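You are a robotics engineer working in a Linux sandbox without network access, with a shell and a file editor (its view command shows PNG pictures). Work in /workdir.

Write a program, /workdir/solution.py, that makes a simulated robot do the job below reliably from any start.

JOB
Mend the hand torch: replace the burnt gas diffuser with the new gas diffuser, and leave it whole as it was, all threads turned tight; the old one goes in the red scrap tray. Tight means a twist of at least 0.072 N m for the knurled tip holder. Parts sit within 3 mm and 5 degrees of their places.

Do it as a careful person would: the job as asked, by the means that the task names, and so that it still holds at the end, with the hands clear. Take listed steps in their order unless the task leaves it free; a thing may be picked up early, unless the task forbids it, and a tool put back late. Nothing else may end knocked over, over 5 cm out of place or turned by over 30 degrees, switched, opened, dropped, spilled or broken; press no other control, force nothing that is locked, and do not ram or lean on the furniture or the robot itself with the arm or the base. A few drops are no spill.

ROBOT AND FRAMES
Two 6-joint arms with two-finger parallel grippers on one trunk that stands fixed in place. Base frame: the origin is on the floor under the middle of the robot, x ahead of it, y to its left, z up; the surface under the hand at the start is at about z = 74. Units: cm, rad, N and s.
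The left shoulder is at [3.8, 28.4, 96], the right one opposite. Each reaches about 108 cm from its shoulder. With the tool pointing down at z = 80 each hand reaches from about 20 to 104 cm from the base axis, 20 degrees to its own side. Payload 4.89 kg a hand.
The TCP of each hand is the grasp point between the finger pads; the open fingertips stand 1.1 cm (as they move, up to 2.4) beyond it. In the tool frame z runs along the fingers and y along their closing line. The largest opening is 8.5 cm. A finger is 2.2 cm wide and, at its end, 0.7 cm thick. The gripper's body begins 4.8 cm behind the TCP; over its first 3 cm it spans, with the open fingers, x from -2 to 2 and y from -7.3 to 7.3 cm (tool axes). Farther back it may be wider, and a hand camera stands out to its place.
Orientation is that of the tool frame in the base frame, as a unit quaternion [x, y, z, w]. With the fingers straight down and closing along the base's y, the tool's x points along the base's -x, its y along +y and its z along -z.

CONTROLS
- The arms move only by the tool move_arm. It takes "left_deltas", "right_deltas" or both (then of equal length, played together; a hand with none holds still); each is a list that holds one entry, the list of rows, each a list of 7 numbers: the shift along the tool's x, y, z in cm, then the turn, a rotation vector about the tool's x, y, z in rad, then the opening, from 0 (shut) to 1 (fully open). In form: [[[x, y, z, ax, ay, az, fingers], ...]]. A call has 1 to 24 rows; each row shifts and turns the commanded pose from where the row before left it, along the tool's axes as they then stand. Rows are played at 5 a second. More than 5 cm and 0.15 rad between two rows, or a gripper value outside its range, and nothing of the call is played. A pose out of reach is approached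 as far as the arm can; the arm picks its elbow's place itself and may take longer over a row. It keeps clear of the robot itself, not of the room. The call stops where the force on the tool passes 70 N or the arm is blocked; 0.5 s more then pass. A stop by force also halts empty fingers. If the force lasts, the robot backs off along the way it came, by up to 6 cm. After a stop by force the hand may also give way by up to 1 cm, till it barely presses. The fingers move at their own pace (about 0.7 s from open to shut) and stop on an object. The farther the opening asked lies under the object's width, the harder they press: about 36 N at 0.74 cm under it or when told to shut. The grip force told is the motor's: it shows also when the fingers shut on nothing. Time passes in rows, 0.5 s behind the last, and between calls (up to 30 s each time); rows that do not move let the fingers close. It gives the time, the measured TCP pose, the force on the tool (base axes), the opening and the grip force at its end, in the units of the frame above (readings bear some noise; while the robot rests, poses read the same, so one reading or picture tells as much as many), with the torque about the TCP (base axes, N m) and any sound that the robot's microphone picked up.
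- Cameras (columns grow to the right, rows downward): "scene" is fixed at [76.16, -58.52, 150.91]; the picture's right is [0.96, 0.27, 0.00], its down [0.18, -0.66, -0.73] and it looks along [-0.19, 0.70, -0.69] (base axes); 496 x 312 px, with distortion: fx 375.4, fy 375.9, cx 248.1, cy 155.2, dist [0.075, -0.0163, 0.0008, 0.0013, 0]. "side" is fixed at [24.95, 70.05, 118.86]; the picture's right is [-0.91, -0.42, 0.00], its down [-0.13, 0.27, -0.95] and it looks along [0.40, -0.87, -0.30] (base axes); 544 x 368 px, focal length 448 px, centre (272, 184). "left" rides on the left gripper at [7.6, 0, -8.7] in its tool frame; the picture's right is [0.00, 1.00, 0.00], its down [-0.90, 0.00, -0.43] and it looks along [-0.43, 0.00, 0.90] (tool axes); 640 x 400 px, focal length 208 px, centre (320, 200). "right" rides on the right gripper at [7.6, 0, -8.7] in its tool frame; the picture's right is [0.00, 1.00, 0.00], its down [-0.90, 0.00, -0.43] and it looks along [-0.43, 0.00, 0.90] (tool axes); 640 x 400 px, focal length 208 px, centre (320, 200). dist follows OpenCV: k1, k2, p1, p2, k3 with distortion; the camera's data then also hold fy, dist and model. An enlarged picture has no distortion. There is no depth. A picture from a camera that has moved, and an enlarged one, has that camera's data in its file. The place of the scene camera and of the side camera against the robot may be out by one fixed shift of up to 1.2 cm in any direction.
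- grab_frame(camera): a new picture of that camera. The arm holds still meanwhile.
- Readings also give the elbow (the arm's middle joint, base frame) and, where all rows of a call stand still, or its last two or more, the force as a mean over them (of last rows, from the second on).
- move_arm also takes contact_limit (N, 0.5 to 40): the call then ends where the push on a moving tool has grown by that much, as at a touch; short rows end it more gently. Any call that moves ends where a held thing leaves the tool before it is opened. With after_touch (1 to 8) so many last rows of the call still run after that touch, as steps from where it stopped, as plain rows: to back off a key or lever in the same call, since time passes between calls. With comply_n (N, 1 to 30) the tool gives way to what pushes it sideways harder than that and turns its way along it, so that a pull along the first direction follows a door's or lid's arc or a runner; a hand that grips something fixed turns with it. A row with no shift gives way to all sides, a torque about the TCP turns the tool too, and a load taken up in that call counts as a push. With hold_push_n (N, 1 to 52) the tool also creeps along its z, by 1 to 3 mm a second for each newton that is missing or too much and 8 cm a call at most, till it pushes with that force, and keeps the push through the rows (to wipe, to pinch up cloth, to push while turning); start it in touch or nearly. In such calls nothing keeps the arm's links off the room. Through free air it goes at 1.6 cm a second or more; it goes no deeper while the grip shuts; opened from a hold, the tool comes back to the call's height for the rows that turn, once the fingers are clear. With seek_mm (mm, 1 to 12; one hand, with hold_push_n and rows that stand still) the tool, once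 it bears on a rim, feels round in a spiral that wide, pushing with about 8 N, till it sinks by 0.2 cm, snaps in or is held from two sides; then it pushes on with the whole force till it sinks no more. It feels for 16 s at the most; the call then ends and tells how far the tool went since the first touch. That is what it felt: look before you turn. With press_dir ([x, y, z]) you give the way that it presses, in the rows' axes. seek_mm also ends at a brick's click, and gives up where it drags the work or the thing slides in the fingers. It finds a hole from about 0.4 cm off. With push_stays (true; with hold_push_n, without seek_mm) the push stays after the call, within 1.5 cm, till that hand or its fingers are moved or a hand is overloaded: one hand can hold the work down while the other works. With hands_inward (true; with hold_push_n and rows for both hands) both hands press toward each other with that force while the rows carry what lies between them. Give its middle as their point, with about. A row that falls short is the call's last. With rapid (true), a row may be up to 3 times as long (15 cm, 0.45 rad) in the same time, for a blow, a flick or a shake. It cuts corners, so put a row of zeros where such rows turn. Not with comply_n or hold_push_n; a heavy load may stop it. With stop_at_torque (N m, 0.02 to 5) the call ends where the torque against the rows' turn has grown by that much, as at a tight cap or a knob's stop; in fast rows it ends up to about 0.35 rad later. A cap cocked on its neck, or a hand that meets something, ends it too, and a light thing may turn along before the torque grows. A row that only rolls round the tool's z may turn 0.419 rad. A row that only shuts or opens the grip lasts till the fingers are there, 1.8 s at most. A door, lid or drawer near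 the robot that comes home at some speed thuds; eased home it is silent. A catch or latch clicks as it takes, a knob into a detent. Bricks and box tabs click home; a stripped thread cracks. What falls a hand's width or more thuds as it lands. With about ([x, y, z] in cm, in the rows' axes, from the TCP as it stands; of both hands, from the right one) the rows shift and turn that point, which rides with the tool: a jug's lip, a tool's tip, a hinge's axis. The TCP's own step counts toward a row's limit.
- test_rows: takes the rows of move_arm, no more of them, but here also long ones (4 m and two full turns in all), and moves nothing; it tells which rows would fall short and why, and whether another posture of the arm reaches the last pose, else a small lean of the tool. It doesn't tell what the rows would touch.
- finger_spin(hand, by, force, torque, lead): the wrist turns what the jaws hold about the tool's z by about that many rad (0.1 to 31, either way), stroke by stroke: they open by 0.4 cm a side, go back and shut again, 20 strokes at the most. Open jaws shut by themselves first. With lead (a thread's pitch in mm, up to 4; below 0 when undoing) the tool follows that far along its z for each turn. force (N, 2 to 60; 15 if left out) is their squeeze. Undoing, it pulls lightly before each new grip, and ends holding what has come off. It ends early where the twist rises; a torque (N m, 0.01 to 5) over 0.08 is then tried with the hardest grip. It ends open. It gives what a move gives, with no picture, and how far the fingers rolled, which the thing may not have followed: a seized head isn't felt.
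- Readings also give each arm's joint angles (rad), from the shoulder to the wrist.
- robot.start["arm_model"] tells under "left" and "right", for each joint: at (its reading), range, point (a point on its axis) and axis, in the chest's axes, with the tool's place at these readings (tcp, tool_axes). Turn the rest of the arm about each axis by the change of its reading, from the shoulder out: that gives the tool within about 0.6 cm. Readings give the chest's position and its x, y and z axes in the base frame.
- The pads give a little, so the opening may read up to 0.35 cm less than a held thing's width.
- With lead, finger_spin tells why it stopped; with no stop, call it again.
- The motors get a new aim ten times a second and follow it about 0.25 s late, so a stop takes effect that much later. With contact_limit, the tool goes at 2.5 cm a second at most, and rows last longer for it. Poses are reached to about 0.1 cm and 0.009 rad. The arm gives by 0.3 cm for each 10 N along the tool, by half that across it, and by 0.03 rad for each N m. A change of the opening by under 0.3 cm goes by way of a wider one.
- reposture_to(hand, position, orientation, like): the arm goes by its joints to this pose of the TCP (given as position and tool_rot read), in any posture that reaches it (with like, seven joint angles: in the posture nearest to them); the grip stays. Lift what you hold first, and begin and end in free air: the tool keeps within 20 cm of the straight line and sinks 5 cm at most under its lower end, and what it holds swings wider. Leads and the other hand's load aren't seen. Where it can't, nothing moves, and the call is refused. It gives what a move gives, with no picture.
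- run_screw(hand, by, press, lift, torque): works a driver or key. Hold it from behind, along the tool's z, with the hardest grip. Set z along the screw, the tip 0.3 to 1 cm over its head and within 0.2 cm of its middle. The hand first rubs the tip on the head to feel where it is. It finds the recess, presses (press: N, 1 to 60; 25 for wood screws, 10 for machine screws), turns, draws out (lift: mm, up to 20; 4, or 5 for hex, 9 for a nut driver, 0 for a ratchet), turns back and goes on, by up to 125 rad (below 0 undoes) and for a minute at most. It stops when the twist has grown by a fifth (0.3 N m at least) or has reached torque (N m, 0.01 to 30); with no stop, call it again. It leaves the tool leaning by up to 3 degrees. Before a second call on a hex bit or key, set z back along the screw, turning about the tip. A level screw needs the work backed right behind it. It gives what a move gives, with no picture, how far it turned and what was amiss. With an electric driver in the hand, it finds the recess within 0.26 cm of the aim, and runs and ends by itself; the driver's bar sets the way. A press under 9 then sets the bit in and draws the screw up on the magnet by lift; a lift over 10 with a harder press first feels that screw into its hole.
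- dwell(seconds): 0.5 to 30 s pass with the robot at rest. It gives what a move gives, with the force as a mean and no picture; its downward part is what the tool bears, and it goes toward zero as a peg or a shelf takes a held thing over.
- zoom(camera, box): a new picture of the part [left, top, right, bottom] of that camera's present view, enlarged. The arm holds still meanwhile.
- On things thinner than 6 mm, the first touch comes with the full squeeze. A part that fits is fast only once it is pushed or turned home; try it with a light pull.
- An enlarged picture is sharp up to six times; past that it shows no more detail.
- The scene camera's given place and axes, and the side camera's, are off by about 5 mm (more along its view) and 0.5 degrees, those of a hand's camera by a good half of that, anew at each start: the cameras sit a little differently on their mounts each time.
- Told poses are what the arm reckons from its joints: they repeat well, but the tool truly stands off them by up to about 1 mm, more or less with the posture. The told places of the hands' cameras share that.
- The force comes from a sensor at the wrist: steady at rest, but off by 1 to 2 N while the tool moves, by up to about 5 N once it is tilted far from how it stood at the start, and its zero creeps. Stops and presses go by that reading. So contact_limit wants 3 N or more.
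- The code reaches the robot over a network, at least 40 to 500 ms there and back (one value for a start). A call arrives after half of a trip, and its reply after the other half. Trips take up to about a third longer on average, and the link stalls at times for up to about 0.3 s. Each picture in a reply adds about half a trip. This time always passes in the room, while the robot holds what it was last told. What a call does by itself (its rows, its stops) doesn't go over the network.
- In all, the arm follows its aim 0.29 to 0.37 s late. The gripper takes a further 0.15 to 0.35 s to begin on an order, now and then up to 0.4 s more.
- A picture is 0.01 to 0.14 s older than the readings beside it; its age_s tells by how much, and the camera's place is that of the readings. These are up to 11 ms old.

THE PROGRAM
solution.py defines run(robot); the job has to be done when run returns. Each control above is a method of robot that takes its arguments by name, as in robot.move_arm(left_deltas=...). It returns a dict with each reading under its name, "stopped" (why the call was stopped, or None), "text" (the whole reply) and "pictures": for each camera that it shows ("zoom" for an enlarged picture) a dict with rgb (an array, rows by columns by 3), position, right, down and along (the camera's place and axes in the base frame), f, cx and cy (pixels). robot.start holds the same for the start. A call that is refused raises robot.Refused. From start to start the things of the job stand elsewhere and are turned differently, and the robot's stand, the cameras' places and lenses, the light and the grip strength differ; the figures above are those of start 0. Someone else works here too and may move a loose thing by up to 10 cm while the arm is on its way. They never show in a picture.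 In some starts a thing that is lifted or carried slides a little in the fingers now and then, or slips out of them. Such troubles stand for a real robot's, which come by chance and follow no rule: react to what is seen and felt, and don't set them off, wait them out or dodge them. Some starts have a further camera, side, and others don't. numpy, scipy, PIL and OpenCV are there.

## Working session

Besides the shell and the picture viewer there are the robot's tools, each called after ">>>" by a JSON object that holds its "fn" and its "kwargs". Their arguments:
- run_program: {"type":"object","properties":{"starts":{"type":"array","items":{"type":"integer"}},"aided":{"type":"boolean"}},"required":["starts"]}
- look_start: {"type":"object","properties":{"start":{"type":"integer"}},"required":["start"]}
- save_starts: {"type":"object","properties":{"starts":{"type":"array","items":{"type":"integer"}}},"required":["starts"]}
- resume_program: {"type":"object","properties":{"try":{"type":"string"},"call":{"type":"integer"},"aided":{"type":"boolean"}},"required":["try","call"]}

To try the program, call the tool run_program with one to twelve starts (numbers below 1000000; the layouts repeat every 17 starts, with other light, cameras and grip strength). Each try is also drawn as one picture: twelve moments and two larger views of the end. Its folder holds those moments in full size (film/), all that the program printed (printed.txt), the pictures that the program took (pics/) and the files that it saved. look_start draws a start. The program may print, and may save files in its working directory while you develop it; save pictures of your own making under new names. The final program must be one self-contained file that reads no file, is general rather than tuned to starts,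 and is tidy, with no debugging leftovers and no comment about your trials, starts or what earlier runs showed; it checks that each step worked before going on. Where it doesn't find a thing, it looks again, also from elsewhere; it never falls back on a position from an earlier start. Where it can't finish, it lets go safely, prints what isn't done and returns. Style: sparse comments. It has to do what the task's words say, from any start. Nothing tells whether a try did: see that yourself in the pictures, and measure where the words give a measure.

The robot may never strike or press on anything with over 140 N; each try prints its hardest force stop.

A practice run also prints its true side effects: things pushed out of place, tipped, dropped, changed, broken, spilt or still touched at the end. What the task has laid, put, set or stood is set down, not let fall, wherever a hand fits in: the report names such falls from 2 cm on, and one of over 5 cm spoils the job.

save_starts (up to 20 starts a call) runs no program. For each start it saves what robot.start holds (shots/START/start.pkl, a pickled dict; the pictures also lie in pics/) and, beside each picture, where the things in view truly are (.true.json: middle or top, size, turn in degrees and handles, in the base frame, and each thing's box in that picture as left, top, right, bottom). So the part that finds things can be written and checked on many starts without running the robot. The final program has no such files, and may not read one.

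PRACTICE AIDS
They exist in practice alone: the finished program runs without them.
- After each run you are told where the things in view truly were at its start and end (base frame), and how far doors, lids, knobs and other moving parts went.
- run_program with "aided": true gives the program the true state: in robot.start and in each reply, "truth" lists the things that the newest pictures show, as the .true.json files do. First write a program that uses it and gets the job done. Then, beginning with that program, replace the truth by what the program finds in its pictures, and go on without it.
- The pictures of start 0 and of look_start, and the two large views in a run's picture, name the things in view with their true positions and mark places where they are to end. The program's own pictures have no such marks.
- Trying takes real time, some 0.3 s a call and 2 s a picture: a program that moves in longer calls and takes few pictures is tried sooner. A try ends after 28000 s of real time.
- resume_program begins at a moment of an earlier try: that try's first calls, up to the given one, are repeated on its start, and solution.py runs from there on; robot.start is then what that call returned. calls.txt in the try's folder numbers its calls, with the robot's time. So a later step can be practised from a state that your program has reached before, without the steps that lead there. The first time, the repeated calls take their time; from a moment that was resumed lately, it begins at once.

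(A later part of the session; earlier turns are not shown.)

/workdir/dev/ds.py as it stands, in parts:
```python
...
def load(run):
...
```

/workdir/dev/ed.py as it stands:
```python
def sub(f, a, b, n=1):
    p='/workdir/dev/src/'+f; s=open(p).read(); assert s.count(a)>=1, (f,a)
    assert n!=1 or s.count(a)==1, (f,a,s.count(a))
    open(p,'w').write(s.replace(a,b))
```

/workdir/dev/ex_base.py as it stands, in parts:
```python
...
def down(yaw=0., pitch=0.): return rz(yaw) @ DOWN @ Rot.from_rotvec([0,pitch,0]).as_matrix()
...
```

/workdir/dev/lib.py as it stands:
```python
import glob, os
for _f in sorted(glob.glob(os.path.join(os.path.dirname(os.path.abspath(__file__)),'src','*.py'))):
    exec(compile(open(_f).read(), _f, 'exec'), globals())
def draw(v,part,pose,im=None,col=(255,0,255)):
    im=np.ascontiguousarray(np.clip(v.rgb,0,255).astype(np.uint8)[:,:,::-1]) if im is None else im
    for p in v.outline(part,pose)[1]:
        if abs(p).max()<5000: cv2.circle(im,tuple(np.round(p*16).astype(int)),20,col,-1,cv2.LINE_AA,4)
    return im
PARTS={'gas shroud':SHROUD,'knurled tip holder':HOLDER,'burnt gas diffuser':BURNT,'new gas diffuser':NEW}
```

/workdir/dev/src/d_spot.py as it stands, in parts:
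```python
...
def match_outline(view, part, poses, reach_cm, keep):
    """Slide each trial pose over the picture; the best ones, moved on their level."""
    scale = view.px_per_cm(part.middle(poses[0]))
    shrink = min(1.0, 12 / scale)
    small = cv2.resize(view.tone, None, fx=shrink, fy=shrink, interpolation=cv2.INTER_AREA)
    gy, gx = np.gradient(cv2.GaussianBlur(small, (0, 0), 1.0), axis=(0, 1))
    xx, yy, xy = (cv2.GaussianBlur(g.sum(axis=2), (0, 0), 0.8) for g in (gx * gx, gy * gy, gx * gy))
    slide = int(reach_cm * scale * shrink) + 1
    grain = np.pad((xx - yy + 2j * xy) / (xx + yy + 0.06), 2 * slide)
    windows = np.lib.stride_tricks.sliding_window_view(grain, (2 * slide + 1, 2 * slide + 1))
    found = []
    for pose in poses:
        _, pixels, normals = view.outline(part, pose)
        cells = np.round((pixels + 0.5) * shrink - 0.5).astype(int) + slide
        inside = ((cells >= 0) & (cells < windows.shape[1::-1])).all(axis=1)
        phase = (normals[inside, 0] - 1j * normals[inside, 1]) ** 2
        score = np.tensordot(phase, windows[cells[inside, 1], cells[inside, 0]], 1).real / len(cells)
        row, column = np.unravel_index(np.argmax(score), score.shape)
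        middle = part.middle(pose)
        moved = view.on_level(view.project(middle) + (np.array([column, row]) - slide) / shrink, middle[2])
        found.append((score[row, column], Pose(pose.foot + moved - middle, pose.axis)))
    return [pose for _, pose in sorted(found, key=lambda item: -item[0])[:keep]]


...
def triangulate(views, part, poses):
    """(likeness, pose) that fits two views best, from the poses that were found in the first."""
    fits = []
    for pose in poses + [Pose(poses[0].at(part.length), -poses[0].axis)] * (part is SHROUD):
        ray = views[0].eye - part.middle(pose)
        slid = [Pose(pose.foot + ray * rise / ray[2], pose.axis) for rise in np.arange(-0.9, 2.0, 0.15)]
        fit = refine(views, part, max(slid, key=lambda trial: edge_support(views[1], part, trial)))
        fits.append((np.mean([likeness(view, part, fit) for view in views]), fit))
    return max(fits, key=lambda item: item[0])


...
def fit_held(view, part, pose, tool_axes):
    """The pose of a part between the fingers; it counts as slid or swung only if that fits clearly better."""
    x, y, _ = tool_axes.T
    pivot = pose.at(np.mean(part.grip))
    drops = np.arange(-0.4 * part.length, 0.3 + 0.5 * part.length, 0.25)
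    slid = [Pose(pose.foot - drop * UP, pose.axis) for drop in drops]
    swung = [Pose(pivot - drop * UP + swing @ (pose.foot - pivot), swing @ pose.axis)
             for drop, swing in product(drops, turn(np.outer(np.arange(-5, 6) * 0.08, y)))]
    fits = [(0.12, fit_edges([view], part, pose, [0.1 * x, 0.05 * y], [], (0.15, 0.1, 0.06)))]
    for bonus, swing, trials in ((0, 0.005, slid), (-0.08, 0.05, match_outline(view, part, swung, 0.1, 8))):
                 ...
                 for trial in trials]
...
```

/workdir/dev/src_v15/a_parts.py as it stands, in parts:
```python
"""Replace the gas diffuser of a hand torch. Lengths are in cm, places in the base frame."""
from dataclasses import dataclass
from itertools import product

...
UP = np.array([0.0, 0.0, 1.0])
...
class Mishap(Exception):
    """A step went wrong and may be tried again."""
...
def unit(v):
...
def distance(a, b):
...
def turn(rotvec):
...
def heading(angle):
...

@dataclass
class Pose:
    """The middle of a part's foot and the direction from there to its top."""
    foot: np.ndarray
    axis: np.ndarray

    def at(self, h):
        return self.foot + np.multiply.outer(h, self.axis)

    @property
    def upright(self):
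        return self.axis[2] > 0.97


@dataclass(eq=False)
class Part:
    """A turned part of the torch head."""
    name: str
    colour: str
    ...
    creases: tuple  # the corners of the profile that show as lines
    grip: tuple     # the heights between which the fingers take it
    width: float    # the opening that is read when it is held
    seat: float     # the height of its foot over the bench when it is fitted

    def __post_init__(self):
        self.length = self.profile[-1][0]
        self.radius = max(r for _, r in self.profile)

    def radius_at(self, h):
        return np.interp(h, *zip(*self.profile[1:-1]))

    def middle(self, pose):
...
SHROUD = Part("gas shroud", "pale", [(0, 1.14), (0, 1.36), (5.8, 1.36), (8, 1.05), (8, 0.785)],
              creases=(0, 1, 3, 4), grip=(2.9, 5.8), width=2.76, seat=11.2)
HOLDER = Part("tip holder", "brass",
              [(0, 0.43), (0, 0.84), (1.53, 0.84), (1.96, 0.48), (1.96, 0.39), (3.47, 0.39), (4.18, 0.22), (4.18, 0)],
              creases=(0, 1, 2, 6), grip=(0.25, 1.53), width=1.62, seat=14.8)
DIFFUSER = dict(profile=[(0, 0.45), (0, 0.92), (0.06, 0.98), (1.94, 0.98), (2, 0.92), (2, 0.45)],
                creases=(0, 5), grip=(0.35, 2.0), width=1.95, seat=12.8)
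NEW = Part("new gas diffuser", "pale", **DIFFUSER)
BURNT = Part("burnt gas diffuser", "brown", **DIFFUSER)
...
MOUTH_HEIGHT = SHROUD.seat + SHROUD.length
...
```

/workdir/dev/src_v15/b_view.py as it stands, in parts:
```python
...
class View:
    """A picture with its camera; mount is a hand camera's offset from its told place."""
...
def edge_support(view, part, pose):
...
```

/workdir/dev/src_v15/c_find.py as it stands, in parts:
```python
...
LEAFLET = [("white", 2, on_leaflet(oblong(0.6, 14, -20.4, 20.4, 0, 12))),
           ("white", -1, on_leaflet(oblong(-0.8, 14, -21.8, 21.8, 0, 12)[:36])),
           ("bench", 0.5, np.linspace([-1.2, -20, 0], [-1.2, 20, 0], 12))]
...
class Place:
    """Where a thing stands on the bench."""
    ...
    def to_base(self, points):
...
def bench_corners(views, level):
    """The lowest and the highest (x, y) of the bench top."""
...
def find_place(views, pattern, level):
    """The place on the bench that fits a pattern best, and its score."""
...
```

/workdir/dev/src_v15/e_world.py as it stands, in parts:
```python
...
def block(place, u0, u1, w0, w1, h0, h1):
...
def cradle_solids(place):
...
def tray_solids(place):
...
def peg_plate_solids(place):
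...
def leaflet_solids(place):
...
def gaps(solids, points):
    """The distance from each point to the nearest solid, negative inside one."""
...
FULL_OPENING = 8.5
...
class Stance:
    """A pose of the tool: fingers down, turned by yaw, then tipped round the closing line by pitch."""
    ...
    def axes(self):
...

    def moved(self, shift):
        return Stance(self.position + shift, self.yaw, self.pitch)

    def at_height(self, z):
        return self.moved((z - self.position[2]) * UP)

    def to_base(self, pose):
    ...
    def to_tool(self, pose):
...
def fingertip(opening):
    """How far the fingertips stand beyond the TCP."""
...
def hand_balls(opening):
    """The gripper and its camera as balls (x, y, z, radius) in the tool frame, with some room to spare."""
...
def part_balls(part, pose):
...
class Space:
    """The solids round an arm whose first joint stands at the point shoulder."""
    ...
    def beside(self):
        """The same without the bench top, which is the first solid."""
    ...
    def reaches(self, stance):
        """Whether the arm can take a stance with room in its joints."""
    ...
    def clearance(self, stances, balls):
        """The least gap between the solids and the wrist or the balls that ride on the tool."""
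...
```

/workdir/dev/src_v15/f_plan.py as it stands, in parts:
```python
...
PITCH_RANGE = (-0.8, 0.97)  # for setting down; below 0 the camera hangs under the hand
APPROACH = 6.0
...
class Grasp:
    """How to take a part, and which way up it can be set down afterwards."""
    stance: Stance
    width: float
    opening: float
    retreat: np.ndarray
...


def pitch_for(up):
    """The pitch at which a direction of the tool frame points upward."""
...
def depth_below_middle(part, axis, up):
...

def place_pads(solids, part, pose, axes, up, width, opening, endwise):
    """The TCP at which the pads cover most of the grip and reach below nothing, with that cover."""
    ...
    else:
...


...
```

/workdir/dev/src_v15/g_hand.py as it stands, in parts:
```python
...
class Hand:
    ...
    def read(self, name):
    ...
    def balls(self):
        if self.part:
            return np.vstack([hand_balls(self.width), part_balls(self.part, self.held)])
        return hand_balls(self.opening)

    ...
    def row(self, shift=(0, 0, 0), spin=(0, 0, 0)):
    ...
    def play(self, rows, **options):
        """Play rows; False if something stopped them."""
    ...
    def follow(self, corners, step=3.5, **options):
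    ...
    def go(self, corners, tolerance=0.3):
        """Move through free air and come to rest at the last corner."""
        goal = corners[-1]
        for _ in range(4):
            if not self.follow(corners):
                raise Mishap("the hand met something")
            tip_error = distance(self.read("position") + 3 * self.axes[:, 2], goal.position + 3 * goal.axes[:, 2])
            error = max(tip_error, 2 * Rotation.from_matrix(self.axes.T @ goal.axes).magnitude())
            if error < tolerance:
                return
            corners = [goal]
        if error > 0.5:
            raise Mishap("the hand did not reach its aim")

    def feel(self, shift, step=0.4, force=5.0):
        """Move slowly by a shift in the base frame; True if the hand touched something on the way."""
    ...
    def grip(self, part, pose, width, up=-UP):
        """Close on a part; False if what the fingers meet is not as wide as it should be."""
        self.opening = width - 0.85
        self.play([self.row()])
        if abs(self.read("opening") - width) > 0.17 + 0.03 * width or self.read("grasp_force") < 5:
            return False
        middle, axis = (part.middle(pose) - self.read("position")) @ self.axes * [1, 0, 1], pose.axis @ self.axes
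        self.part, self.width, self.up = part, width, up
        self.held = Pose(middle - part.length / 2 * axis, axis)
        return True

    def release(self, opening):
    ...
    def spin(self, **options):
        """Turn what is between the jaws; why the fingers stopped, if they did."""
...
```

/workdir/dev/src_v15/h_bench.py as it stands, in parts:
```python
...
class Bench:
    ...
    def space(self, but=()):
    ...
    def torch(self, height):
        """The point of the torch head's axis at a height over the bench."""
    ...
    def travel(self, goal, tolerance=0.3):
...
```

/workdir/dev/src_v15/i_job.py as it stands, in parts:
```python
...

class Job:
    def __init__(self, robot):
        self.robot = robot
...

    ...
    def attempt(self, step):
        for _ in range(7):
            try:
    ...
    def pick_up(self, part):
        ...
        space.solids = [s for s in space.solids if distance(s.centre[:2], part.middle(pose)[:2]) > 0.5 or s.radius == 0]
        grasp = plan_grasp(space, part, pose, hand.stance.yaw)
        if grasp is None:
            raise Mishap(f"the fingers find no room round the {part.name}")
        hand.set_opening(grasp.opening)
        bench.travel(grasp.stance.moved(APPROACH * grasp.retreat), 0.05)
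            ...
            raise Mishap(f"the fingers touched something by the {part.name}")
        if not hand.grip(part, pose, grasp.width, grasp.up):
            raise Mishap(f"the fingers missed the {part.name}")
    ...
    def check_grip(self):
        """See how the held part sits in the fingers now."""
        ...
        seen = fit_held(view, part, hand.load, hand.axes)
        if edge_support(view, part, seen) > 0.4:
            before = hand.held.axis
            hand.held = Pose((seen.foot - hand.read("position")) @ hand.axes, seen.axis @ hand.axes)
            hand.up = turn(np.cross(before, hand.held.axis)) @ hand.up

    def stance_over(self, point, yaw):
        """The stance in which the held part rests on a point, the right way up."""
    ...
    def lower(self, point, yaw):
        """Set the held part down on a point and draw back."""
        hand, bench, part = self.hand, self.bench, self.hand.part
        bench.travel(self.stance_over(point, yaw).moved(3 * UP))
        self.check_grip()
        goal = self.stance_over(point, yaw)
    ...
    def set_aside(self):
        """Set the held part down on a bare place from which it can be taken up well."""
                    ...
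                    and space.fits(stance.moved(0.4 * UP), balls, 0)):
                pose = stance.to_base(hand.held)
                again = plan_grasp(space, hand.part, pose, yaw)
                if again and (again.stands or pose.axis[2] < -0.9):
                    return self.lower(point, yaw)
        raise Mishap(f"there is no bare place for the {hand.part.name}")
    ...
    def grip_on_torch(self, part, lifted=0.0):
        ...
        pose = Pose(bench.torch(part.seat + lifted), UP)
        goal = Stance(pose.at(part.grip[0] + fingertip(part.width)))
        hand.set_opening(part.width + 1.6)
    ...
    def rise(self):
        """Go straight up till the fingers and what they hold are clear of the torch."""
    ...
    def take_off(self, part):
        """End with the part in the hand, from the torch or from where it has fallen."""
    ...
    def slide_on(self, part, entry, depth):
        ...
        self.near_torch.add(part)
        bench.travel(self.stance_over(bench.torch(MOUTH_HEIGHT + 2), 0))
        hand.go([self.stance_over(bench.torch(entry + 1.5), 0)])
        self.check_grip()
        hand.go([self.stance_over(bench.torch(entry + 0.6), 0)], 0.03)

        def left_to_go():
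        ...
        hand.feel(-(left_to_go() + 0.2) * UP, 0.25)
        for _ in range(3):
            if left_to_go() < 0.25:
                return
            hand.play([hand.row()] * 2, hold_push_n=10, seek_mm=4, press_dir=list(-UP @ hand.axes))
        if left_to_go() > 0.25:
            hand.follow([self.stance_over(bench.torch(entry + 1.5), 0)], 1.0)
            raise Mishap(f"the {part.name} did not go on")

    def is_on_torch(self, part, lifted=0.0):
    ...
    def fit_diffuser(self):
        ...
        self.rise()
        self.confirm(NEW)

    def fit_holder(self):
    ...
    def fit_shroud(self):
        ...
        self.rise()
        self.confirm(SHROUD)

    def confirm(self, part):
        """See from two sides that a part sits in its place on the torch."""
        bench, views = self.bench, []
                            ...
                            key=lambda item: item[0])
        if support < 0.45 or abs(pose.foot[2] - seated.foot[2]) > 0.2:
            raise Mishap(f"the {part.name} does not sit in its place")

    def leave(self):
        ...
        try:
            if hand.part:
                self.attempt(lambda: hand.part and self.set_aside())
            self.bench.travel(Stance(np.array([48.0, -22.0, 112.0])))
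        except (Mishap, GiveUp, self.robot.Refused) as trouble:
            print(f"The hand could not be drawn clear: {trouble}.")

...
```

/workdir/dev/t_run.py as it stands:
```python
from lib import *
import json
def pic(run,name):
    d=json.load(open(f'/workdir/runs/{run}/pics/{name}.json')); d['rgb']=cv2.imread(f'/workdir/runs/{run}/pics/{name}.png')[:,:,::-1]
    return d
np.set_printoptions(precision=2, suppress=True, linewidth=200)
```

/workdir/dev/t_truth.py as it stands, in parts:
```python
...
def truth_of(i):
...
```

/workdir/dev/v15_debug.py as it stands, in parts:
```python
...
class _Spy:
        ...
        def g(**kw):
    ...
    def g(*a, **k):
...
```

```bash
cd /workdir/dev; python3 - <<'EOF'
from ed import sub
sub('a_parts.py','''@dataclass(eq=False)
class Part:''','''@dataclass
class Band:
    """The heights between which the fingers can take a part, and the opening that is read there."""
    low: float
    high: float
    width: float


@dataclass(eq=False)
class Part:''')
sub('a_parts.py','''    grip: tuple     # the heights between which the fingers take it
    width: float    # the opening that is read when it is held
''','''    bands: list     # the best one first
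''')
sub('a_parts.py','''        self.radius = max(r for _, r in self.profile)
''','''        self.radius = max(r for _, r in self.profile)
        self.band, self.width = self.bands[0], self.bands[0].width
''')
sub('a_parts.py','grip=(2.9, 5.8), width=2.76, seat=11.2)','bands=[Band(2.9, 5.8, 2.76)], seat=11.2)')
sub('a_parts.py','grip=(0.25, 1.53), width=1.62, seat=14.8)','bands=[Band(0.25, 1.53, 1.62), Band(2.2, 3.47, 0.76)], seat=14.8)')
sub('a_parts.py','grip=(0.35, 2.0), width=1.95, seat=12.8)','bands=[Band(0.35, 2.0, 1.95)], seat=12.8)')
sub('d_spot.py','pivot = pose.at(np.mean(part.grip))','pivot = pose.at((part.band.low + part.band.high) / 2)')
sub('i_job.py','part.grip[0]','part.band.low')

s=open('src/f_plan.py').read()
i=s.index('def place_pads')
s=s[:i]+'''def place_pads(solids, part, pose, axes, up, band, width, opening):
    """The TCP at which the pads cover most of a band and touch nothing else, with that cover."""
    if band:
        zone, heights = pose.at(np.linspace(band.low, band.high, 21)), np.linspace(0, part.length, 30)
        across = np.sqrt(np.maximum(part.radius_at(heights) ** 2 - (width / 2 + 0.08) ** 2, 0))
        sideways = np.outer(across, np.cross(pose.axis, axes[:, 1]))
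        wider = np.vstack([(pose.at(heights) + side * sideways)[across > 0] for side in (-1, 0, 1)])
    else:
        zone, wider = part.middle(pose) + np.outer(np.linspace(-0.4, 0.4, 9), axes[:, 2]), np.zeros((0, 3))
    centre, tip = zone.mean(axis=0), fingertip(width)
    offsets = np.array(list(product(np.arange(-16, 17) * 0.07, [0], tip - np.arange(-8, 40) * 0.05)))

    def under_pads(points, margin):
        local = (points - centre) @ axes + offsets[:, None]
        return (np.abs(local[..., 0]) < 1.1 + margin) & (local[..., 2] < tip + margin) & (local[..., 2] > tip - 3.5)

    cover = under_pads(zone, -0.1).mean(axis=1) * distance(zone[0], zone[-1])
    corners = np.array(list(product((-1.1, 0, 1.1), np.outer((-1, 1), (width / 2, opening / 2 + 0.75)).flat, [tip])))
    corners = centre + (corners - offsets[:, None]) @ axes.T
    over_next_floor = (corners - part.middle(pose)) @ (axes @ up) + depth_below_middle(part, pose.axis @ axes, up)
    free = ((gaps(solids, corners).min(axis=1) > 0.15) & ~under_pads(wider, 0.22).any(axis=1)
            & (over_next_floor.min(axis=1) > 0.05 + 0.2 * (abs(up[0]) < 0.1)))
    best = np.argmax(free * (1 + cover - 0.1 * distance(offsets, [0, 0, tip - 1.6])))
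    return centre - axes @ offsets[best], cover[best] * free[best]


def grasp_directions(part, pose):
    """(yaw, pitch, band) for the ways in which the fingers can close on a part; no band means end to end."""
    pitches = (0, 0.2, -0.2, 0.4, -0.4, 0.62, -0.62, 0.79, -0.79, 0.95, -0.95)
    if abs(pose.axis[2]) > 0.97:
        return product(np.radians(range(-165, 196, 15)), pitches, part.bands[:1 + (pose.axis[2] > 0)])
    along = np.arctan2(pose.axis[1], pose.axis[0])
    return [(along + k * np.pi / 2, pitch, band) for k in range(-4, 5) for pitch in pitches
            for band in ([None] if k % 2 else part.bands)]


def attitudes(part, held_axis, tool_up):
    """(merit, up in the tool frame, whether it then stands) for the ways to set a held part down."""
    across = unit(np.cross(held_axis, [0, 1, 0])) if abs(held_axis[1]) < 0.5 else tool_up
    ways = [(2, across, False), (2, -across, False), (5, held_axis, True)] + [(0, -held_axis, False)] * (part is not HOLDER)
    ways = [way for way in ways if abs(way[1][1]) < 0.5 and PITCH_RANGE[0] < pitch_for(way[1]) < PITCH_RANGE[1]]
    return [(0, up, stands) for _, up, stands in ways] if part is BURNT else ways


def plan_grasp(space, part, pose, yaw_now):
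    """The best free grasp, or None. From the top is best, then one that lets the part be stood up."""
    near = [solid for solid in space.solids if gaps([solid], part.middle(pose)) < 7]
    options = []
    for yaw, pitch, band in grasp_directions(part, pose):
        stance = Stance(part.middle(pose), yaw, pitch)
        if space.reaches(stance):
            for merit, up, stands in attitudes(part, pose.axis @ stance.axes, stance.axes[2]):
                merit += 2 * (stands and abs(up[0]) < 0.1) - 1.4 * (band is None) - 0.15 * (band is not part.band)
                merit -= 0.5 * abs(pitch) + 0.5 * abs(pitch_for(up)) + 0.1 * abs(yaw - yaw_now)
                options.append((merit, stance, band, up, stands))
    best = None
    for merit, stance, band, up, stands in sorted(options, key=lambda option: -option[0]):
        if best and merit + 2.3 < best.score:
            break
        width = band.width if band else part.length
        for spare in (1.6, 0.7):
            opening = min(width + spare, FULL_OPENING)
            position, cover = place_pads(near, part, pose, stance.axes, up, band, width, opening)
            stance = Stance(position, stance.yaw, stance.pitch)
            balls = np.vstack([hand_balls(opening), hand_balls(width)])
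            if cover < 0.6 or space.clearance([stance], balls) < 0.1:
                continue
            room, retreat = max(((space.clearance([stance.moved(way * d) for d in (0, 1, 2, 3, 4.5, APPROACH)], balls), way)
                                 for way in (UP, -stance.axes[:, 2])), key=lambda item: item[0])
            aside = space.beside.clearance([stance], balls)
            score = merit + 0.6 * min(aside, 1.5) + min(cover, 1.2) + 0.2 * (spare > 1)
            if room >= 0.1 and (best is None or score > best.score):
                best = Grasp(stance, width, opening, retreat, up, stands, score)
    return best
'''
open('src/f_plan.py','w').write(s)
EOF
cat > t_plan2.py <<'EOF'
from ds import *
from lib import *
from t_truth import truth_of
import time,sys
def world(i):
    s=pickle.load(open(f'/workdir/shots/{i}/start.pkl','rb')); T=truth_of(i)
    V=[View(s['pictures'][c]) for c in ('left','right')]
    S=np.array(T['gas shroud']['centre'])*[1,1,0]+[0,0,74]
    L=find_place(V,LEAFLET,74.)[0]
    top=Place(74*UP,0)
    sol=[block(top,0,200,-200,200,-10,0),block(top,0,200,-200,-49,0,200)]+cradle_solids(Place(S,np.pi/2))+tray_solids(Place(np.array(T['red scrap tray']['top'])-.4*UP,np.pi/2))+peg_plate_solids(Place(S+[-10.6,-9,0],np.pi/2))+leaflet_solids(L)
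    return Space(sol,np.array([6,-42,96.])),S,T
if __name__=='__main__':
    sp,S,T=world(3)
    for part in (HOLDER,NEW,SHROUD):
      for xy in ((60,-34),):
        for a in np.arange(0,6.28,0.4):
            ax=heading(a); m=np.array([*xy,74+part.radius]); pose=Pose(m-part.length/2*ax,ax)
            t0=time.time(); g=plan_grasp(sp,part,pose,0.)
            if g:
                h=g.stance.to_tool(pose)
                print(part.name,round(a,1),'yaw',round(g.stance.yaw,2),'pitch',g.stance.pitch,'w',g.width,'stands',g.stands,'set pitch',round(pitch_for(g.up),2),'foot',h.foot,round(g.score,2),round(time.time()-t0,1))
            else: print(part.name,a,None)
EOF
python3 t_plan2.py
```

```text
tip holder 0.0 yaw -1.57 pitch -0.4 w 4.18 stands False set pitch -0.4 foot [ 0.63  -2.09   1.618] 1.79 0.5
tip holder 0.4 yaw 0.4 pitch 0.95 w 0.76 stands True set pitch -0.62 foot [1.089 0.    4.348] 6.03 0.1
tip holder 0.8 yaw 0.8 pitch 0.95 w 0.76 stands True set pitch -0.62 foot [1.089 0.    4.348] 5.99 0.2
tip holder 1.2 yaw 1.2 pitch 0.95 w 0.76 stands True set pitch -0.62 foot [ 1.089 -0.     4.348] 5.95 0.2
tip holder 1.6 yaw 1.6 pitch 0.79 w 0.76 stands True set pitch -0.78 foot [ 1.645 -0.     4.206] 5.79 0.1
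tip holder 2.0 yaw 2.0 pitch 0.95 w 0.76 stands True set pitch -0.62 foot [ 1.089 -0.     4.348] 5.87 0.2
tip holder 2.4 yaw -0.74 pitch -0.79 w 0.76 stands True set pitch 0.78 foot [-1.645 -0.     4.206] 5.88 0.2
tip holder 2.8 yaw -0.34 pitch -0.79 w 0.76 stands True set pitch 0.78 foot [-1.645  0.     4.206] 5.34 0.1
tip holder 3.2 yaw -1.51 pitch -0.4 w 4.18 stands False set pitch -0.4 foot [0.63  2.09  1.619] 1.8 0.5
tip holder 3.6 yaw 0.46 pitch 0.62 w 1.62 stands False set pitch 0.62 foot [-1.354 -0.     1.367] 3.3 0.5
tip holder 4.0 yaw 0.86 pitch 0.4 w 1.62 stands False set pitch 0.4 foot [-1.1    0.     1.637] 3.81 0.3
tip holder 4.4 yaw 1.26 pitch 0.4 w 1.62 stands False set pitch 0.4 foot [-1.1   -0.     1.637] 3.77 0.2
tip holder 4.8 yaw -1.48 pitch -0.4 w 1.62 stands False set pitch -0.4 foot [1.1   0.    1.637] 3.75 0.3
tip holder 5.2 yaw -1.08 pitch -0.4 w 1.62 stands False set pitch -0.4 foot [1.1   0.    1.637] 3.79 0.3
tip holder 5.6 yaw -0.68 pitch -0.4 w 1.62 stands False set pitch -0.4 foot [ 1.1   -0.     1.637] 3.53 0.3
tip holder 6.0 yaw 1.29 pitch 0.4 w 4.18 stands False set pitch 0.4 foot [-0.63   2.09   1.619] 1.82 0.6
new gas diffuser 0.0 yaw -1.57 pitch -0.4 w 2 stands False set pitch -0.4 foot [ 0.42 -1.    1.78] 1.79 0.5
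new gas diffuser 0.4 yaw 0.4 pitch 0.95 w 1.95 stands True set pitch -0.62 foot [0.333 0.    3.036] 6.3 0.1
new gas diffuser 0.8 yaw 0.8 pitch 0.79 w 1.95 stands True set pitch -0.78 foot [ 0.617 -0.     2.965] 6.26 0.1
new gas diffuser 1.2 yaw -1.94 pitch -0.62 w 1.95 stands True set pitch 0.95 foot [-0.886 -0.     2.813] 6.22 0.2
new gas diffuser 1.6 yaw 1.6 pitch 0.79 w 1.95 stands True set pitch -0.78 foot [0.617 0.    2.965] 6.18 0.1
new gas diffuser 2.0 yaw -1.14 pitch -0.62 w 1.95 stands True set pitch 0.95 foot [-0.886  0.     2.813] 6.3 0.1
new gas diffuser 2.4 yaw -0.74 pitch -0.62 w 1.95 stands True set pitch 0.95 foot [-0.886  0.     2.813] 6.34 0.1
new gas diffuser 2.8 yaw -0.34 pitch -0.79 w 1.95 stands True set pitch 0.78 foot [-0.617 -0.     2.965] 5.64 0.1
new gas diffuser 3.2 yaw -1.51 pitch -0.4 w 2 stands False set pitch -0.4 foot [0.42 1.   1.78] 1.8 0.4
new gas diffuser 3.6 yaw 0.46 pitch 0.79 w 1.95 stands False set pitch 0.79 foot [-1.457 -0.     0.846] 3.46 0.3
new gas diffuser 4.0 yaw 0.86 pitch 0.4 w 1.95 stands False set pitch 0.4 foot [-1.292 -0.     1.423] 3.75 0.2
new gas diffuser 4.4 yaw 1.26 pitch 0.4 w 1.95 stands False set pitch 0.4 foot [-1.292  0.     1.423] 3.77 0.2
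new gas diffuser 4.8 yaw -1.48 pitch -0.4 w 1.95 stands False set pitch -0.4 foot [1.292 0.    1.423] 3.75 0.2
new gas diffuser 5.2 yaw -1.08 pitch -0.4 w 1.95 stands False set pitch -0.4 foot [ 1.292 -0.     1.423] 3.79 0.2
new gas diffuser 5.6 yaw -0.68 pitch -0.62 w 1.95 stands False set pitch -0.62 foot [ 1.516 -0.     1.098] 3.61 0.2
new gas diffuser 6.0 yaw 1.29 pitch 0.4 w 2 stands False set pitch 0.4 foot [-0.42  1.    1.78] 1.82 0.4
gas shroud 0.0 yaw -1.57 pitch -0.4 w 8 stands False set pitch -0.4 foot [ 0.28 -4.    0.3 ] 1.79 0.5
gas shroud 0.4 yaw 0.4 pitch 0.95 w 2.76 stands True set pitch -0.62 foot [2.04 0.   4.65] 6.47 0.1
gas shroud 0.8 yaw 0.8 pitch 0.79 w 2.76 stands True set pitch -0.78 foot [ 2.502 -0.     4.252] 6.43 0.1
gas shroud 1.2 yaw 1.2 pitch 0.79 w 2.76 stands True set pitch -0.78 foot [ 2.502 -0.     4.252] 6.39 0.1
gas shroud 1.6 yaw 1.6 pitch 0.79 w 2.76 stands True set pitch -0.78 foot [2.502 0.    4.252] 6.35 0.1
gas shroud 2.0 yaw -1.14 pitch -0.62 w 2.76 stands True set pitch 0.95 foot [-3.19   0.     3.889] 6.4 0.0
gas shroud 2.4 yaw -0.74 pitch -0.62 w 2.76 stands True set pitch 0.95 foot [-3.19   0.     3.889] 6.44 0.1
gas shroud 2.8 yaw -0.34 pitch -0.79 w 2.76 stands True set pitch 0.78 foot [-2.502 -0.     4.252] 5.7 0.1
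gas shroud 3.2 yaw -1.51 pitch -0.4 w 8 stands False set pitch -0.4 foot [0.28 4.   0.3 ] 1.8 0.3
gas shroud 3.6 yaw 0.46 pitch 0.79 w 2.76 stands False set pitch 0.79 foot [-3.622  0.    -1.928] 3.46 0.2
gas shroud 4.0 yaw 0.86 pitch 0.62 w 2.76 stands False set pitch 0.62 foot [-3.89   0.    -1.166] 3.59 0.3
gas shroud 4.4 yaw 1.26 pitch 0.4 w 2.76 stands False set pitch 0.4 foot [-4.287 -0.    -0.332] 3.77 0.1
gas shroud 4.8 yaw -1.48 pitch -0.4 w 2.76 stands False set pitch -0.4 foot [ 4.287 -0.    -0.332] 3.75 0.1
gas shroud 5.2 yaw -1.08 pitch -0.4 w 2.76 stands False set pitch -0.4 foot [ 4.287  0.    -0.332] 3.79 0.1
gas shroud 5.6 yaw -0.68 pitch -0.62 w 2.76 stands False set pitch -0.62 foot [ 3.89  -0.    -1.166] 3.61 0.1
gas shroud 6.0 yaw 1.29 pitch 0.4 w 8 stands False set pitch 0.4 foot [-0.28  4.    0.3 ] 1.82 0.4
```

```bash
cd /workdir/dev; python3 - <<'EOF'
from t_run import *
import glob,os
for run in ('015_start0','015_start3','015_start7','014_start1'):
    V=[View(pic(run,n)) for n in ('004_right','006_right','009_right') if os.path.exists(f'/workdir/runs/{run}/pics/{n}.json')]
    print(run,len(V),bench_corners(V,74.))
EOF
```

```text
015_start0 2 [[ 32. -56.]
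 [105.  64.]]
015_start3 3 [[ 37. -62.]
 [109.  58.]]
015_start7 2 [[ 43. -56.]
 [116.  64.]]
014_start1 3 [[ 28. -60.]
 [ 99.  58.]]
```

View /workdir/start0/pics/000_scene.png

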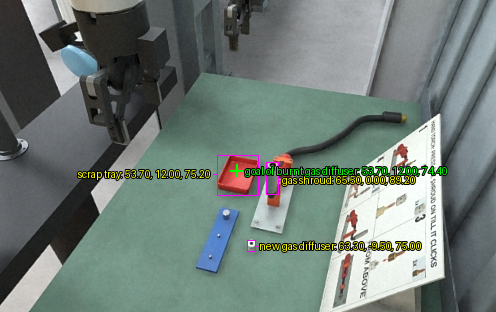

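```bash
cd /workdir/dev; sed -i 's/-200,-49,0,200/-200,-59,0,200/' t_plan2.py; python3 t_plan2.py | cut -c1-130 | head -34
```

```text
tip holder 0.0 yaw 0.0 pitch 0.79 w 0.76 stands True set pitch -0.78 foot [1.645 0.    4.206] 5.95 0.1
tip holder 0.4 yaw 0.4 pitch 0.95 w 0.76 stands True set pitch -0.62 foot [1.089 0.    4.348] 6.03 0.1
tip holder 0.8 yaw 0.8 pitch 0.95 w 0.76 stands True set pitch -0.62 foot [1.089 0.    4.348] 5.99 0.2
tip holder 1.2 yaw 1.2 pitch 0.95 w 0.76 stands True set pitch -0.62 foot [ 1.089 -0.     4.348] 5.95 0.2
tip holder 1.6 yaw 1.6 pitch 0.79 w 0.76 stands True set pitch -0.78 foot [ 1.645 -0.     4.206] 5.79 0.2
tip holder 2.0 yaw 2.0 pitch 0.95 w 0.76 stands True set pitch -0.62 foot [ 1.089 -0.     4.348] 5.87 0.2
tip holder 2.4 yaw -0.74 pitch -0.79 w 0.76 stands True set pitch 0.78 foot [-1.645 -0.     4.206] 5.88 0.2
tip holder 2.8 yaw -0.34 pitch -0.79 w 0.76 stands True set pitch 0.78 foot [-1.645  0.     4.206] 5.92 0.1
tip holder 3.2 yaw 0.06 pitch -0.79 w 0.76 stands True set pitch 0.78 foot [-1.645  0.     4.206] 5.94 0.1
tip holder 3.6 yaw 0.46 pitch 0 w 1.62 stands False set pitch 0.0 foot [-0.89  -0.     1.834] 4.25 0.2
tip holder 4.0 yaw 0.86 pitch 0 w 1.62 stands False set pitch 0.0 foot [-0.89   0.     1.834] 4.21 0.2
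tip holder 4.4 yaw 1.26 pitch 0 w 1.62 stands False set pitch 0.0 foot [-0.89  -0.     1.834] 4.17 0.2
tip holder 4.8 yaw -1.48 pitch 0 w 1.62 stands False set pitch -0.0 foot [0.89  0.    1.834] 4.15 0.2
tip holder 5.2 yaw -1.08 pitch 0 w 1.62 stands False set pitch -0.0 foot [0.89  0.    1.834] 4.19 0.2
tip holder 5.6 yaw -0.68 pitch 0 w 1.62 stands False set pitch 0.0 foot [ 0.89  -0.     1.834] 4.23 0.1
tip holder 6.0 yaw -0.28 pitch 0.79 w 0.76 stands True set pitch -0.78 foot [1.645 0.    4.206] 5.11 0.1
new gas diffuser 0.0 yaw 0.0 pitch 0.79 w 1.95 stands True set pitch -0.78 foot [0.617 0.    2.965] 6.34 0.1
new gas diffuser 0.4 yaw 0.4 pitch 0.79 w 1.95 stands True set pitch -0.78 foot [ 0.617 -0.     2.965] 6.3 0.1
new gas diffuser 0.8 yaw 0.8 pitch 0.79 w 1.95 stands True set pitch -0.78 foot [ 0.617 -0.     2.965] 6.26 0.2
new gas diffuser 1.2 yaw -1.94 pitch -0.62 w 1.95 stands True set pitch 0.95 foot [-0.886 -0.     2.813] 6.22 0.2
new gas diffuser 1.6 yaw 1.6 pitch 0.79 w 1.95 stands True set pitch -0.78 foot [0.617 0.    2.965] 6.18 0.1
new gas diffuser 2.0 yaw -1.14 pitch -0.62 w 1.95 stands True set pitch 0.95 foot [-0.886  0.     2.813] 6.3 0.2
new gas diffuser 2.4 yaw -0.74 pitch -0.62 w 1.95 stands True set pitch 0.95 foot [-0.886  0.     2.813] 6.34 0.1
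new gas diffuser 2.8 yaw -0.34 pitch -0.62 w 1.95 stands True set pitch 0.95 foot [-0.886 -0.     2.813] 6.38 0.1
new gas diffuser 3.2 yaw 0.06 pitch -0.62 w 1.95 stands True set pitch 0.95 foot [-0.886  0.     2.813] 6.41 0.1
new gas diffuser 3.6 yaw 0.46 pitch -0.62 w 1.95 stands True set pitch 0.95 foot [-0.886 -0.     2.813] 6.01 0.1
new gas diffuser 4.0 yaw 0.86 pitch 0 w 1.95 stands False set pitch 0.0 foot [-1.175 -0.     1.68 ] 4.21 0.1
new gas diffuser 4.4 yaw 1.26 pitch 0 w 1.95 stands False set pitch 0.0 foot [-1.175  0.     1.68 ] 4.17 0.1
new gas diffuser 4.8 yaw -1.48 pitch 0 w 1.95 stands False set pitch -0.0 foot [1.175 0.    1.68 ] 4.15 0.1
new gas diffuser 5.2 yaw -1.08 pitch 0 w 1.95 stands False set pitch -0.0 foot [ 1.175 -0.     1.68 ] 4.19 0.1
new gas diffuser 5.6 yaw -0.68 pitch 0 w 1.95 stands False set pitch 0.0 foot [ 1.175 -0.     1.68 ] 4.23 0.1
new gas diffuser 6.0 yaw -0.28 pitch 0.79 w 1.95 stands True set pitch -0.78 foot [ 0.617 -0.     2.965] 5.57 0.1
gas shroud 0.0 yaw 0.0 pitch 0.79 w 2.76 stands True set pitch -0.78 foot [2.502 0.    4.252] 6.51 0.1
gas shroud 0.4 yaw 0.4 pitch 0.79 w 2.76 stands True set pitch -0.78 foot [2.502 0.    4.252] 6.47 0.1
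```

```bash
cd /workdir/dev; python3 - <<'EOF'
from ed import sub
sub('f_plan.py','def plan_grasp(space, part, pose, yaw_now):','def plan_grasp(space, part, pose, yaw_now, wider=0.0):')
sub('f_plan.py','opening = min(width + spare, FULL_OPENING)','opening = min(width + spare + wider, FULL_OPENING)')
EOF
cat > t_plan3.py <<'EOF'
from t_plan2 import *
def skewed(part,pose,skew):
    c=pose.at((part.band.low+part.band.high)/2); R=turn(skew*UP)
    return Pose(c+R@(pose.foot-c),R@pose.axis)
for i in (0,7):
    sp,S,T=world(i); rng=np.random.default_rng(0)
    for part in (HOLDER,NEW,SHROUD):
        res=[];t0=time.time()
        while len(res)<30:
            m=S+[rng.uniform(-7,7),rng.uniform(-6,12),0]; ax=heading(rng.uniform(0,6.3))
            m[2]=74+part.radius+(.6 if abs(m[0]-S[0])<4 and m[1]-S[1]>-4 else 0)
            pose=Pose(m-part.length/2*ax,ax); b=part_balls(part,pose)
            if (gaps(sp.solids,b[:,:3])-b[:,3]).min()<-.02: continue
            for k,skew in enumerate((0,.3,-.3,.55,-.55)):
                g=plan_grasp(sp,part,skewed(part,pose,skew),0.,2.4*abs(skew))
                if g: break
            res.append('-' if g is None else 'k' if skew else 'S' if g.stands else 'E' if g.width==part.length else 'L')
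            if g is None: print('     none',part.name,(m-S).round(1),ax.round(1))
        print('   ',part.name,''.join(sorted(res)),round((time.time()-t0)/30,2))
EOF
python3 t_plan3.py
```

```text
     none tip holder [-0.2 10.   1.4] [ 0.9 -0.4  0. ]
     none tip holder [-0.8 11.2  1.4] [-1. -0.  0.]
     none tip holder [-1.2  8.7  1.4] [-0.7 -0.7  0. ]
     none tip holder [1.3 9.3 1.4] [0.6 0.8 0. ]
     none tip holder [-0.2 11.6  1.4] [ 0.2 -1.   0. ]
    tip holder -----EEELLLLLLLLLLLLLSSSSkkkkk 2.69
     none new gas diffuser [-0.3  8.6  1.6] [-0.8 -0.6  0. ]
     none new gas diffuser [ 2.2 10.4  1.6] [0.9 0.4 0. ]
     none new gas diffuser [-1.1  9.8  1.6] [0.9 0.5 0. ]
     none new gas diffuser [-2.5  8.3  1.6] [0.2 1.  0. ]
     none new gas diffuser [0.5 8.6 1.6] [ 1. -0.  0.]
    new gas diffuser -----EEEEEELLLLLLSSSSSSSSSkkkk 1.74
     none gas shroud [-0.2 10.2  2. ] [0.9 0.5 0. ]
     none gas shroud [0.3 1.7 2. ] [1.  0.3 0. ]
     none gas shroud [ 3.  11.6  2. ] [-0.9 -0.5  0. ]
     none gas shroud [0.4 9.1 2. ] [-1.   0.1  0. ]
     none gas shroud [-1.   9.2  2. ] [0.9 0.5 0. ]
     none gas shroud [-0.8  7.9  2. ] [-1. -0.  0.]
     none gas shroud [-0.4 10.1  2. ] [-1.   0.2  0. ]
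     none gas shroud [-1.1 11.3  2. ] [-1.   0.2  0. ]
     none gas shroud [-1.   9.1  2. ] [1.  0.1 0. ]
    gas shroud ---------EEEEEELLLSSSSSSSkkkkk 2.14
     none tip holder [1.5 7.1 1.4] [-1.  -0.3  0. ]
     none tip holder [-0.2 10.   1.4] [ 0.9 -0.4  0. ]
     none tip holder [-0.8 11.2  1.4] [-1. -0.  0.]
     none tip holder [6.3 2.3 0.8] [ 0.1 -1.   0. ]
     none tip holder [ 6.  -3.9  0.8] [-0.1 -1.   0. ]
     none tip holder [0.5 2.  1.4] [ 0.9 -0.4  0. ]
     none tip holder [-1.2  8.7  1.4] [-0.7 -0.7  0. ]
     none tip holder [1.3 9.3 1.4] [0.6 0.8 0. ]
     none tip holder [-0.2 11.6  1.4] [ 0.2 -1.   0. ]
     none tip holder [5.3 3.2 0.8] [-0.6  0.8  0. ]
     none tip holder [5.3 8.6 0.8] [-0.5 -0.9  0. ]
     none tip holder [ 6.4 10.7  0.8] [ 0. -1.  0.]
     none tip holder [-1.5 10.4  1.4] [-0.9 -0.4  0. ]
     none tip holder [ 3.7 10.5  1.4] [0.7 0.7 0. ]
    tip holder --------------EEELLLLLSSkkkkkk 3.75
     none new gas diffuser [-0.3  8.6  1.6] [-0.8 -0.6  0. ]
     none new gas diffuser [ 2.2 10.4  1.6] [0.9 0.4 0. ]
     none new gas diffuser [-1.1  9.8  1.6] [0.9 0.5 0. ]
     none new gas diffuser [2.9 8.2 1.6] [ 0.3 -0.9  0. ]
     none new gas diffuser [-2.5  8.3  1.6] [0.2 1.  0. ]
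     none new gas diffuser [3.4 9.3 1.6] [0.6 0.8 0. ]
     none new gas diffuser [2.9 8.8 1.6] [ 1.  -0.1  0. ]
     none new gas diffuser [5.8 2.6 1. ] [ 0.7 -0.7  0. ]
     none new gas diffuser [0.5 8.6 1.6] [ 1. -0.  0.]
     none new gas diffuser [3.5 1.9 1.6] [-0.8 -0.5  0. ]
     none new gas diffuser [-0.2 10.2  1.6] [0.9 0.5 0. ]
     none new gas diffuser [-1.5 11.9  1.6] [ 0.9 -0.4  0. ]
     none new gas diffuser [5.6 0.2 1. ] [0.1 1.  0. ]
    new gas diffuser -------------EEELLLSSSSSSSSkkk 2.02
     none gas shroud [0.3 1.7 2. ] [1.  0.3 0. ]
     none gas shroud [ 3.  11.6  2. ] [-0.9 -0.5  0. ]
     none gas shroud [1.7 1.5 2. ] [-0.7 -0.7  0. ]
     none gas shroud [0.4 9.1 2. ] [-1.   0.1  0. ]
     none gas shroud [-1.   9.2  2. ] [0.9 0.5 0. ]
     none gas shroud [ 5.3 11.   1.4] [-0.1  1.   0. ]
     none gas shroud [-0.8  7.9  2. ] [-1. -0.  0.]
     none gas shroud [3.9 9.  2. ] [-0.1  1.   0. ]
     none gas shroud [-0.4 10.1  2. ] [-1.   0.2  0. ]
     none gas shroud [3.6 2.7 2. ] [-0.2 -1.   0. ]
     none gas shroud [-1.1 11.3  2. ] [-1.   0.2  0. ]
     none gas shroud [3.6 1.8 2. ] [ 1.  -0.1  0. ]
     none gas shroud [-1.   9.1  2. ] [1.  0.1 0. ]
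     none gas shroud [3.1 1.2 2. ] [-1. -0.  0.]
     none gas shroud [-0.5  8.9  2. ] [-1.  -0.2  0. ]
    gas shroud ---------------EEELSSSSSSkkkkk 2.81
```

```bash
cd /workdir/dev; python3 - <<'EOF'
from ed import sub
# skew fallback
sub('f_plan.py','''    stance: Stance
    width: float
    opening: float''','''    pose: Pose  # of the part, once the fingers have shut
    stance: Stance
    width: float
    opening: float''')
sub('f_plan.py','best = Grasp(stance, width,','best = Grasp(pose, stance, width,')
s=open('src/f_plan.py').read()
s+='''

def plan_any_grasp(space, part, pose, yaw_now):
    """Where there is no room to take a lying part squarely, the closing fingers may swing it into line."""
    pivot = pose.at((part.band.low + part.band.high) / 2)
    for skew in (0, 0.3, -0.3, 0.55, -0.55):
        grasp = plan_grasp(space, part, pose.swung(pivot, skew * UP), yaw_now, 2.4 * abs(skew))
        if grasp:
            return grasp
    raise Mishap(f"the fingers find no room round the {part.name}")
'''
open('src/f_plan.py','w').write(s)
sub('a_parts.py','''    @property
    def upright(self):
        return self.axis[2] > 0.97
''','''    def moved(self, shift):
        return Pose(self.foot + shift, self.axis)

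    def swung(self, pivot, rotvec):
        return Pose(pivot + turn(rotvec) @ (self.foot - pivot), turn(rotvec) @ self.axis)
''')
sub('a_parts.py','''    high: float
    width: float
''','''    high: float
    width: float

    @property
    def middle(self):
        return (self.low + self.high) / 2
''')
sub('f_plan.py','''    pivot = pose.at((part.band.low + part.band.high) / 2)
    for skew in (0, 0.3, -0.3, 0.55, -0.55):
        grasp = plan_grasp(space, part, pose.swung(pivot, skew * UP), yaw_now, 2.4 * abs(skew))''','''    for skew in (0, 0.3, -0.3, 0.55, -0.55):
        grasp = plan_grasp(space, part, pose.swung(pose.at(part.band.middle), skew * UP), yaw_now, 2.4 * abs(skew))''')
sub('d_spot.py','''    pivot = pose.at((part.band.low + part.band.high) / 2)
    drops = np.arange(-0.4 * part.length, 0.3 + 0.5 * part.length, 0.25)
    slid = [Pose(pose.foot - drop * UP, pose.axis) for drop in drops]
    swung = [Pose(pivot - drop * UP + swing @ (pose.foot - pivot), swing @ pose.axis)
             for drop, swing in product(drops, turn(np.outer(np.arange(-5, 6) * 0.08, y)))]
''','''    slid = [pose.moved(-drop * UP) for drop in np.arange(-0.4 * part.length, 0.3 + 0.5 * part.length, 0.25)]
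    swung = [trial.swung(trial.at(part.band.middle), k * 0.08 * y) for trial, k in product(slid, range(-5, 6))]
''')
sub('d_spot.py','found.append((score[row, column], Pose(pose.foot + moved - middle, pose.axis)))','found.append((score[row, column], pose.moved(moved - middle)))')
sub('d_spot.py','slid = [Pose(pose.foot + ray * rise / ray[2], pose.axis) for rise','slid = [pose.moved(ray * rise / ray[2]) for rise')

# hand
sub('g_hand.py','''        if self.part:
            return np.vstack([hand_balls(self.width), part_balls(self.part, self.held)])
        return hand_balls(self.opening)''','''        """The hand with what it holds, also where that would be if it slid."""
        if not self.part:
            return hand_balls(self.opening)
        poses = self.held, self.held.moved([0, 0, 0.3 * self.part.length * abs(self.held.axis[2])])
        return np.vstack([hand_balls(self.width)] + [part_balls(self.part, pose) for pose in poses])''')
sub('g_hand.py','''        self.opening = width - 0.85
        self.play([self.row()])
        if abs(self.read("opening") - width) > 0.17 + 0.03 * width or self.read("grasp_force") < 5:
            return False
        middle, axis = (part.middle(pose) - self.read("position")) @ self.axes * [1, 0, 1], pose.axis @ self.axes
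        self.part, self.width, self.up = part, width, up
        self.held = Pose(middle - part.length / 2 * axis, axis)
        return True
''','''        self.opening = max(width - 0.85, 0)
        self.play([self.row()])
        if not -0.35 < self.read("opening") - width < 0.2 + 0.02 * width or self.read("grasp_force") < 5:
            return False
        self.part, self.width, self.up = part, width, up
        self.note_load(pose)
        return True

    def note_load(self, pose):
        """Remember where the held part is; the fingers keep it midway between them."""
        middle = (self.part.middle(pose) - self.read("position")) @ self.axes * [1, 0, 1]
        axis = pose.axis @ self.axes
        self.held = Pose(middle - self.part.length / 2 * axis, axis)
''')

# job
sub('i_job.py','for _ in range(7):','for _ in range(12):')
sub('i_job.py','''        grasp = plan_grasp(space, part, pose, hand.stance.yaw)
        if grasp is None:
            raise Mishap(f"the fingers find no room round the {part.name}")
''','''        grasp = plan_any_grasp(space, part, pose, hand.stance.yaw)
''')
sub('i_job.py','if not hand.grip(part, pose, grasp.width, grasp.up):','if not hand.grip(part, grasp.pose, grasp.width, grasp.up):')
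sub('i_job.py','''        if edge_support(view, part, seen) > 0.4:
            before = hand.held.axis
            hand.held = Pose((seen.foot - hand.read("position")) @ hand.axes, seen.axis @ hand.axes)
''','''        if edge_support(view, part, seen) > 0.5:
            before = hand.held.axis
            hand.note_load(seen)
''')
sub('i_job.py','''        bench.travel(self.stance_over(point, yaw).moved(3 * UP))
''','''        bench.travel(self.stance_over(point, yaw).moved((2 + 0.35 * part.length) * UP))
''')
sub('i_job.py','''                pose = stance.to_base(hand.held)
                again = plan_grasp(space, hand.part, pose, yaw)
                if again and (again.stands or pose.axis[2] < -0.9):
                    return self.lower(point, yaw)''','''                pose = stance.to_base(hand.held)
                grasps = (plan_grasp(space, hand.part, pose.swung(point, by * UP), yaw) for by in (-0.2, 0.2))
                if all(grasp and (grasp.stands or pose.axis[2] < -0.9) for grasp in grasps):
                    return self.lower(point, yaw)''')
sub('i_job.py','''        for _ in range(4):
            if not self.hand.part:
                self.pick_up(part)''','''        for _ in range(5):
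            if not self.hand.part:
                self.pick_up(part)''')
sub('i_job.py','''        bench.travel(self.stance_over(bench.torch(MOUTH_HEIGHT + 2), 0))
        hand.go([self.stance_over(bench.torch(entry + 1.5), 0)])
        self.check_grip()
''','''        hover = 1 + 0.4 * part.length
        bench.travel(self.stance_over(bench.torch(MOUTH_HEIGHT + 1 + hover), 0))
        hand.go([self.stance_over(bench.torch(entry + hover), 0)])
        self.check_grip()
''')
sub('i_job.py','''        for _ in range(3):
            if left_to_go() < 0.25:
                return
            hand.play([hand.row()] * 2, hold_push_n=10, seek_mm=4, press_dir=list(-UP @ hand.axes))
        if left_to_go() > 0.25:
            hand.follow([self.stance_over(bench.torch(entry + 1.5), 0)], 1.0)
            raise Mishap(f"the {part.name} did not go on")
''','''        for seeks in range(4):
            if left_to_go() > 0.25:
                self.check_grip()
            if left_to_go() < 0.25 or "heard: snap" in hand.reply["text"]:
                return
            if seeks < 3:
                hand.play([hand.row()] * 2, hold_push_n=10, seek_mm=4, press_dir=list(-UP @ hand.axes))
        hand.follow([self.stance_over(bench.torch(entry + 1.5), 0)], 1.0)
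        raise Mishap(f"the {part.name} did not go on")
''')
sub('i_job.py','''        for _ in range(4):
            if "torque" in hand.spin(by=31, lead=1.25, torque=0.11):
                break
        else:
            raise Mishap("the tip holder does not come tight")
        hand.release(HOLDER.width + 1.6)
        self.rise()
        self.confirm(HOLDER)
''','''        tight = any("torque" in hand.spin(by=31, lead=1.25, torque=torque) for torque in TIGHTENING)
        hand.release(HOLDER.width + 1.6)
        self.rise()
        if not (tight and self.is_seated(HOLDER)):
            self.take_off(HOLDER)
            raise Mishap("the tip holder did not come home and tight")
''')
sub('i_job.py','''        self.confirm(NEW)
''','''        if not self.is_seated(NEW):
            raise Mishap("the new gas diffuser does not sit in its place")
''')
sub('i_job.py','''        self.confirm(SHROUD)
''','''        if not self.is_seated(SHROUD):
            raise Mishap("the gas shroud does not sit in its place")
''')
sub('i_job.py','''    def confirm(self, part):
        """See from two sides that a part sits in its place on the torch."""''','''    def is_seated(self, part):
        """Whether a part is seen from two sides to sit in its place on the torch."""''')
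sub('i_job.py','''        if support < 0.45 or abs(pose.foot[2] - seated.foot[2]) > 0.2:
            raise Mishap(f"the {part.name} does not sit in its place")
''','''        return support > 0.45 and abs(pose.foot[2] - seated.foot[2]) < 0.2
''')
sub('i_job.py','''class Job:
''','''TIGHTENING = (0.11, 0.11, 0.11, 0.095, 0.085)  # N m for each run of strokes; the last ones suit a weak grip


class Job:
''')
sub('i_job.py','''            if hand.part:
                self.attempt(lambda: hand.part and self.set_aside())
            self.bench.travel(Stance(np.array([48.0, -22.0, 112.0])))
        except (Mishap, GiveUp, self.robot.Refused) as trouble:
''','''            with suppress(GiveUp):
                self.attempt(lambda: hand.part and self.set_aside())
            if hand.part:
                hand.feel((self.bench.level - hand.stance.position[2]) * UP, 0.5)
                hand.release(hand.width + 1.4)
                hand.feel(APPROACH * UP, 0.5, 15)
            self.bench.travel(Stance(np.array([48.0, -22.0, 112.0])))
        except (Mishap, self.robot.Refused) as trouble:
''')
sub('a_parts.py','from dataclasses import dataclass\n','from contextlib import suppress\nfrom dataclasses import dataclass\n')
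EOF
grep -n "upright" src/*.py; ./build.sh debug.py
```

```text
1600 ../solution.py
```

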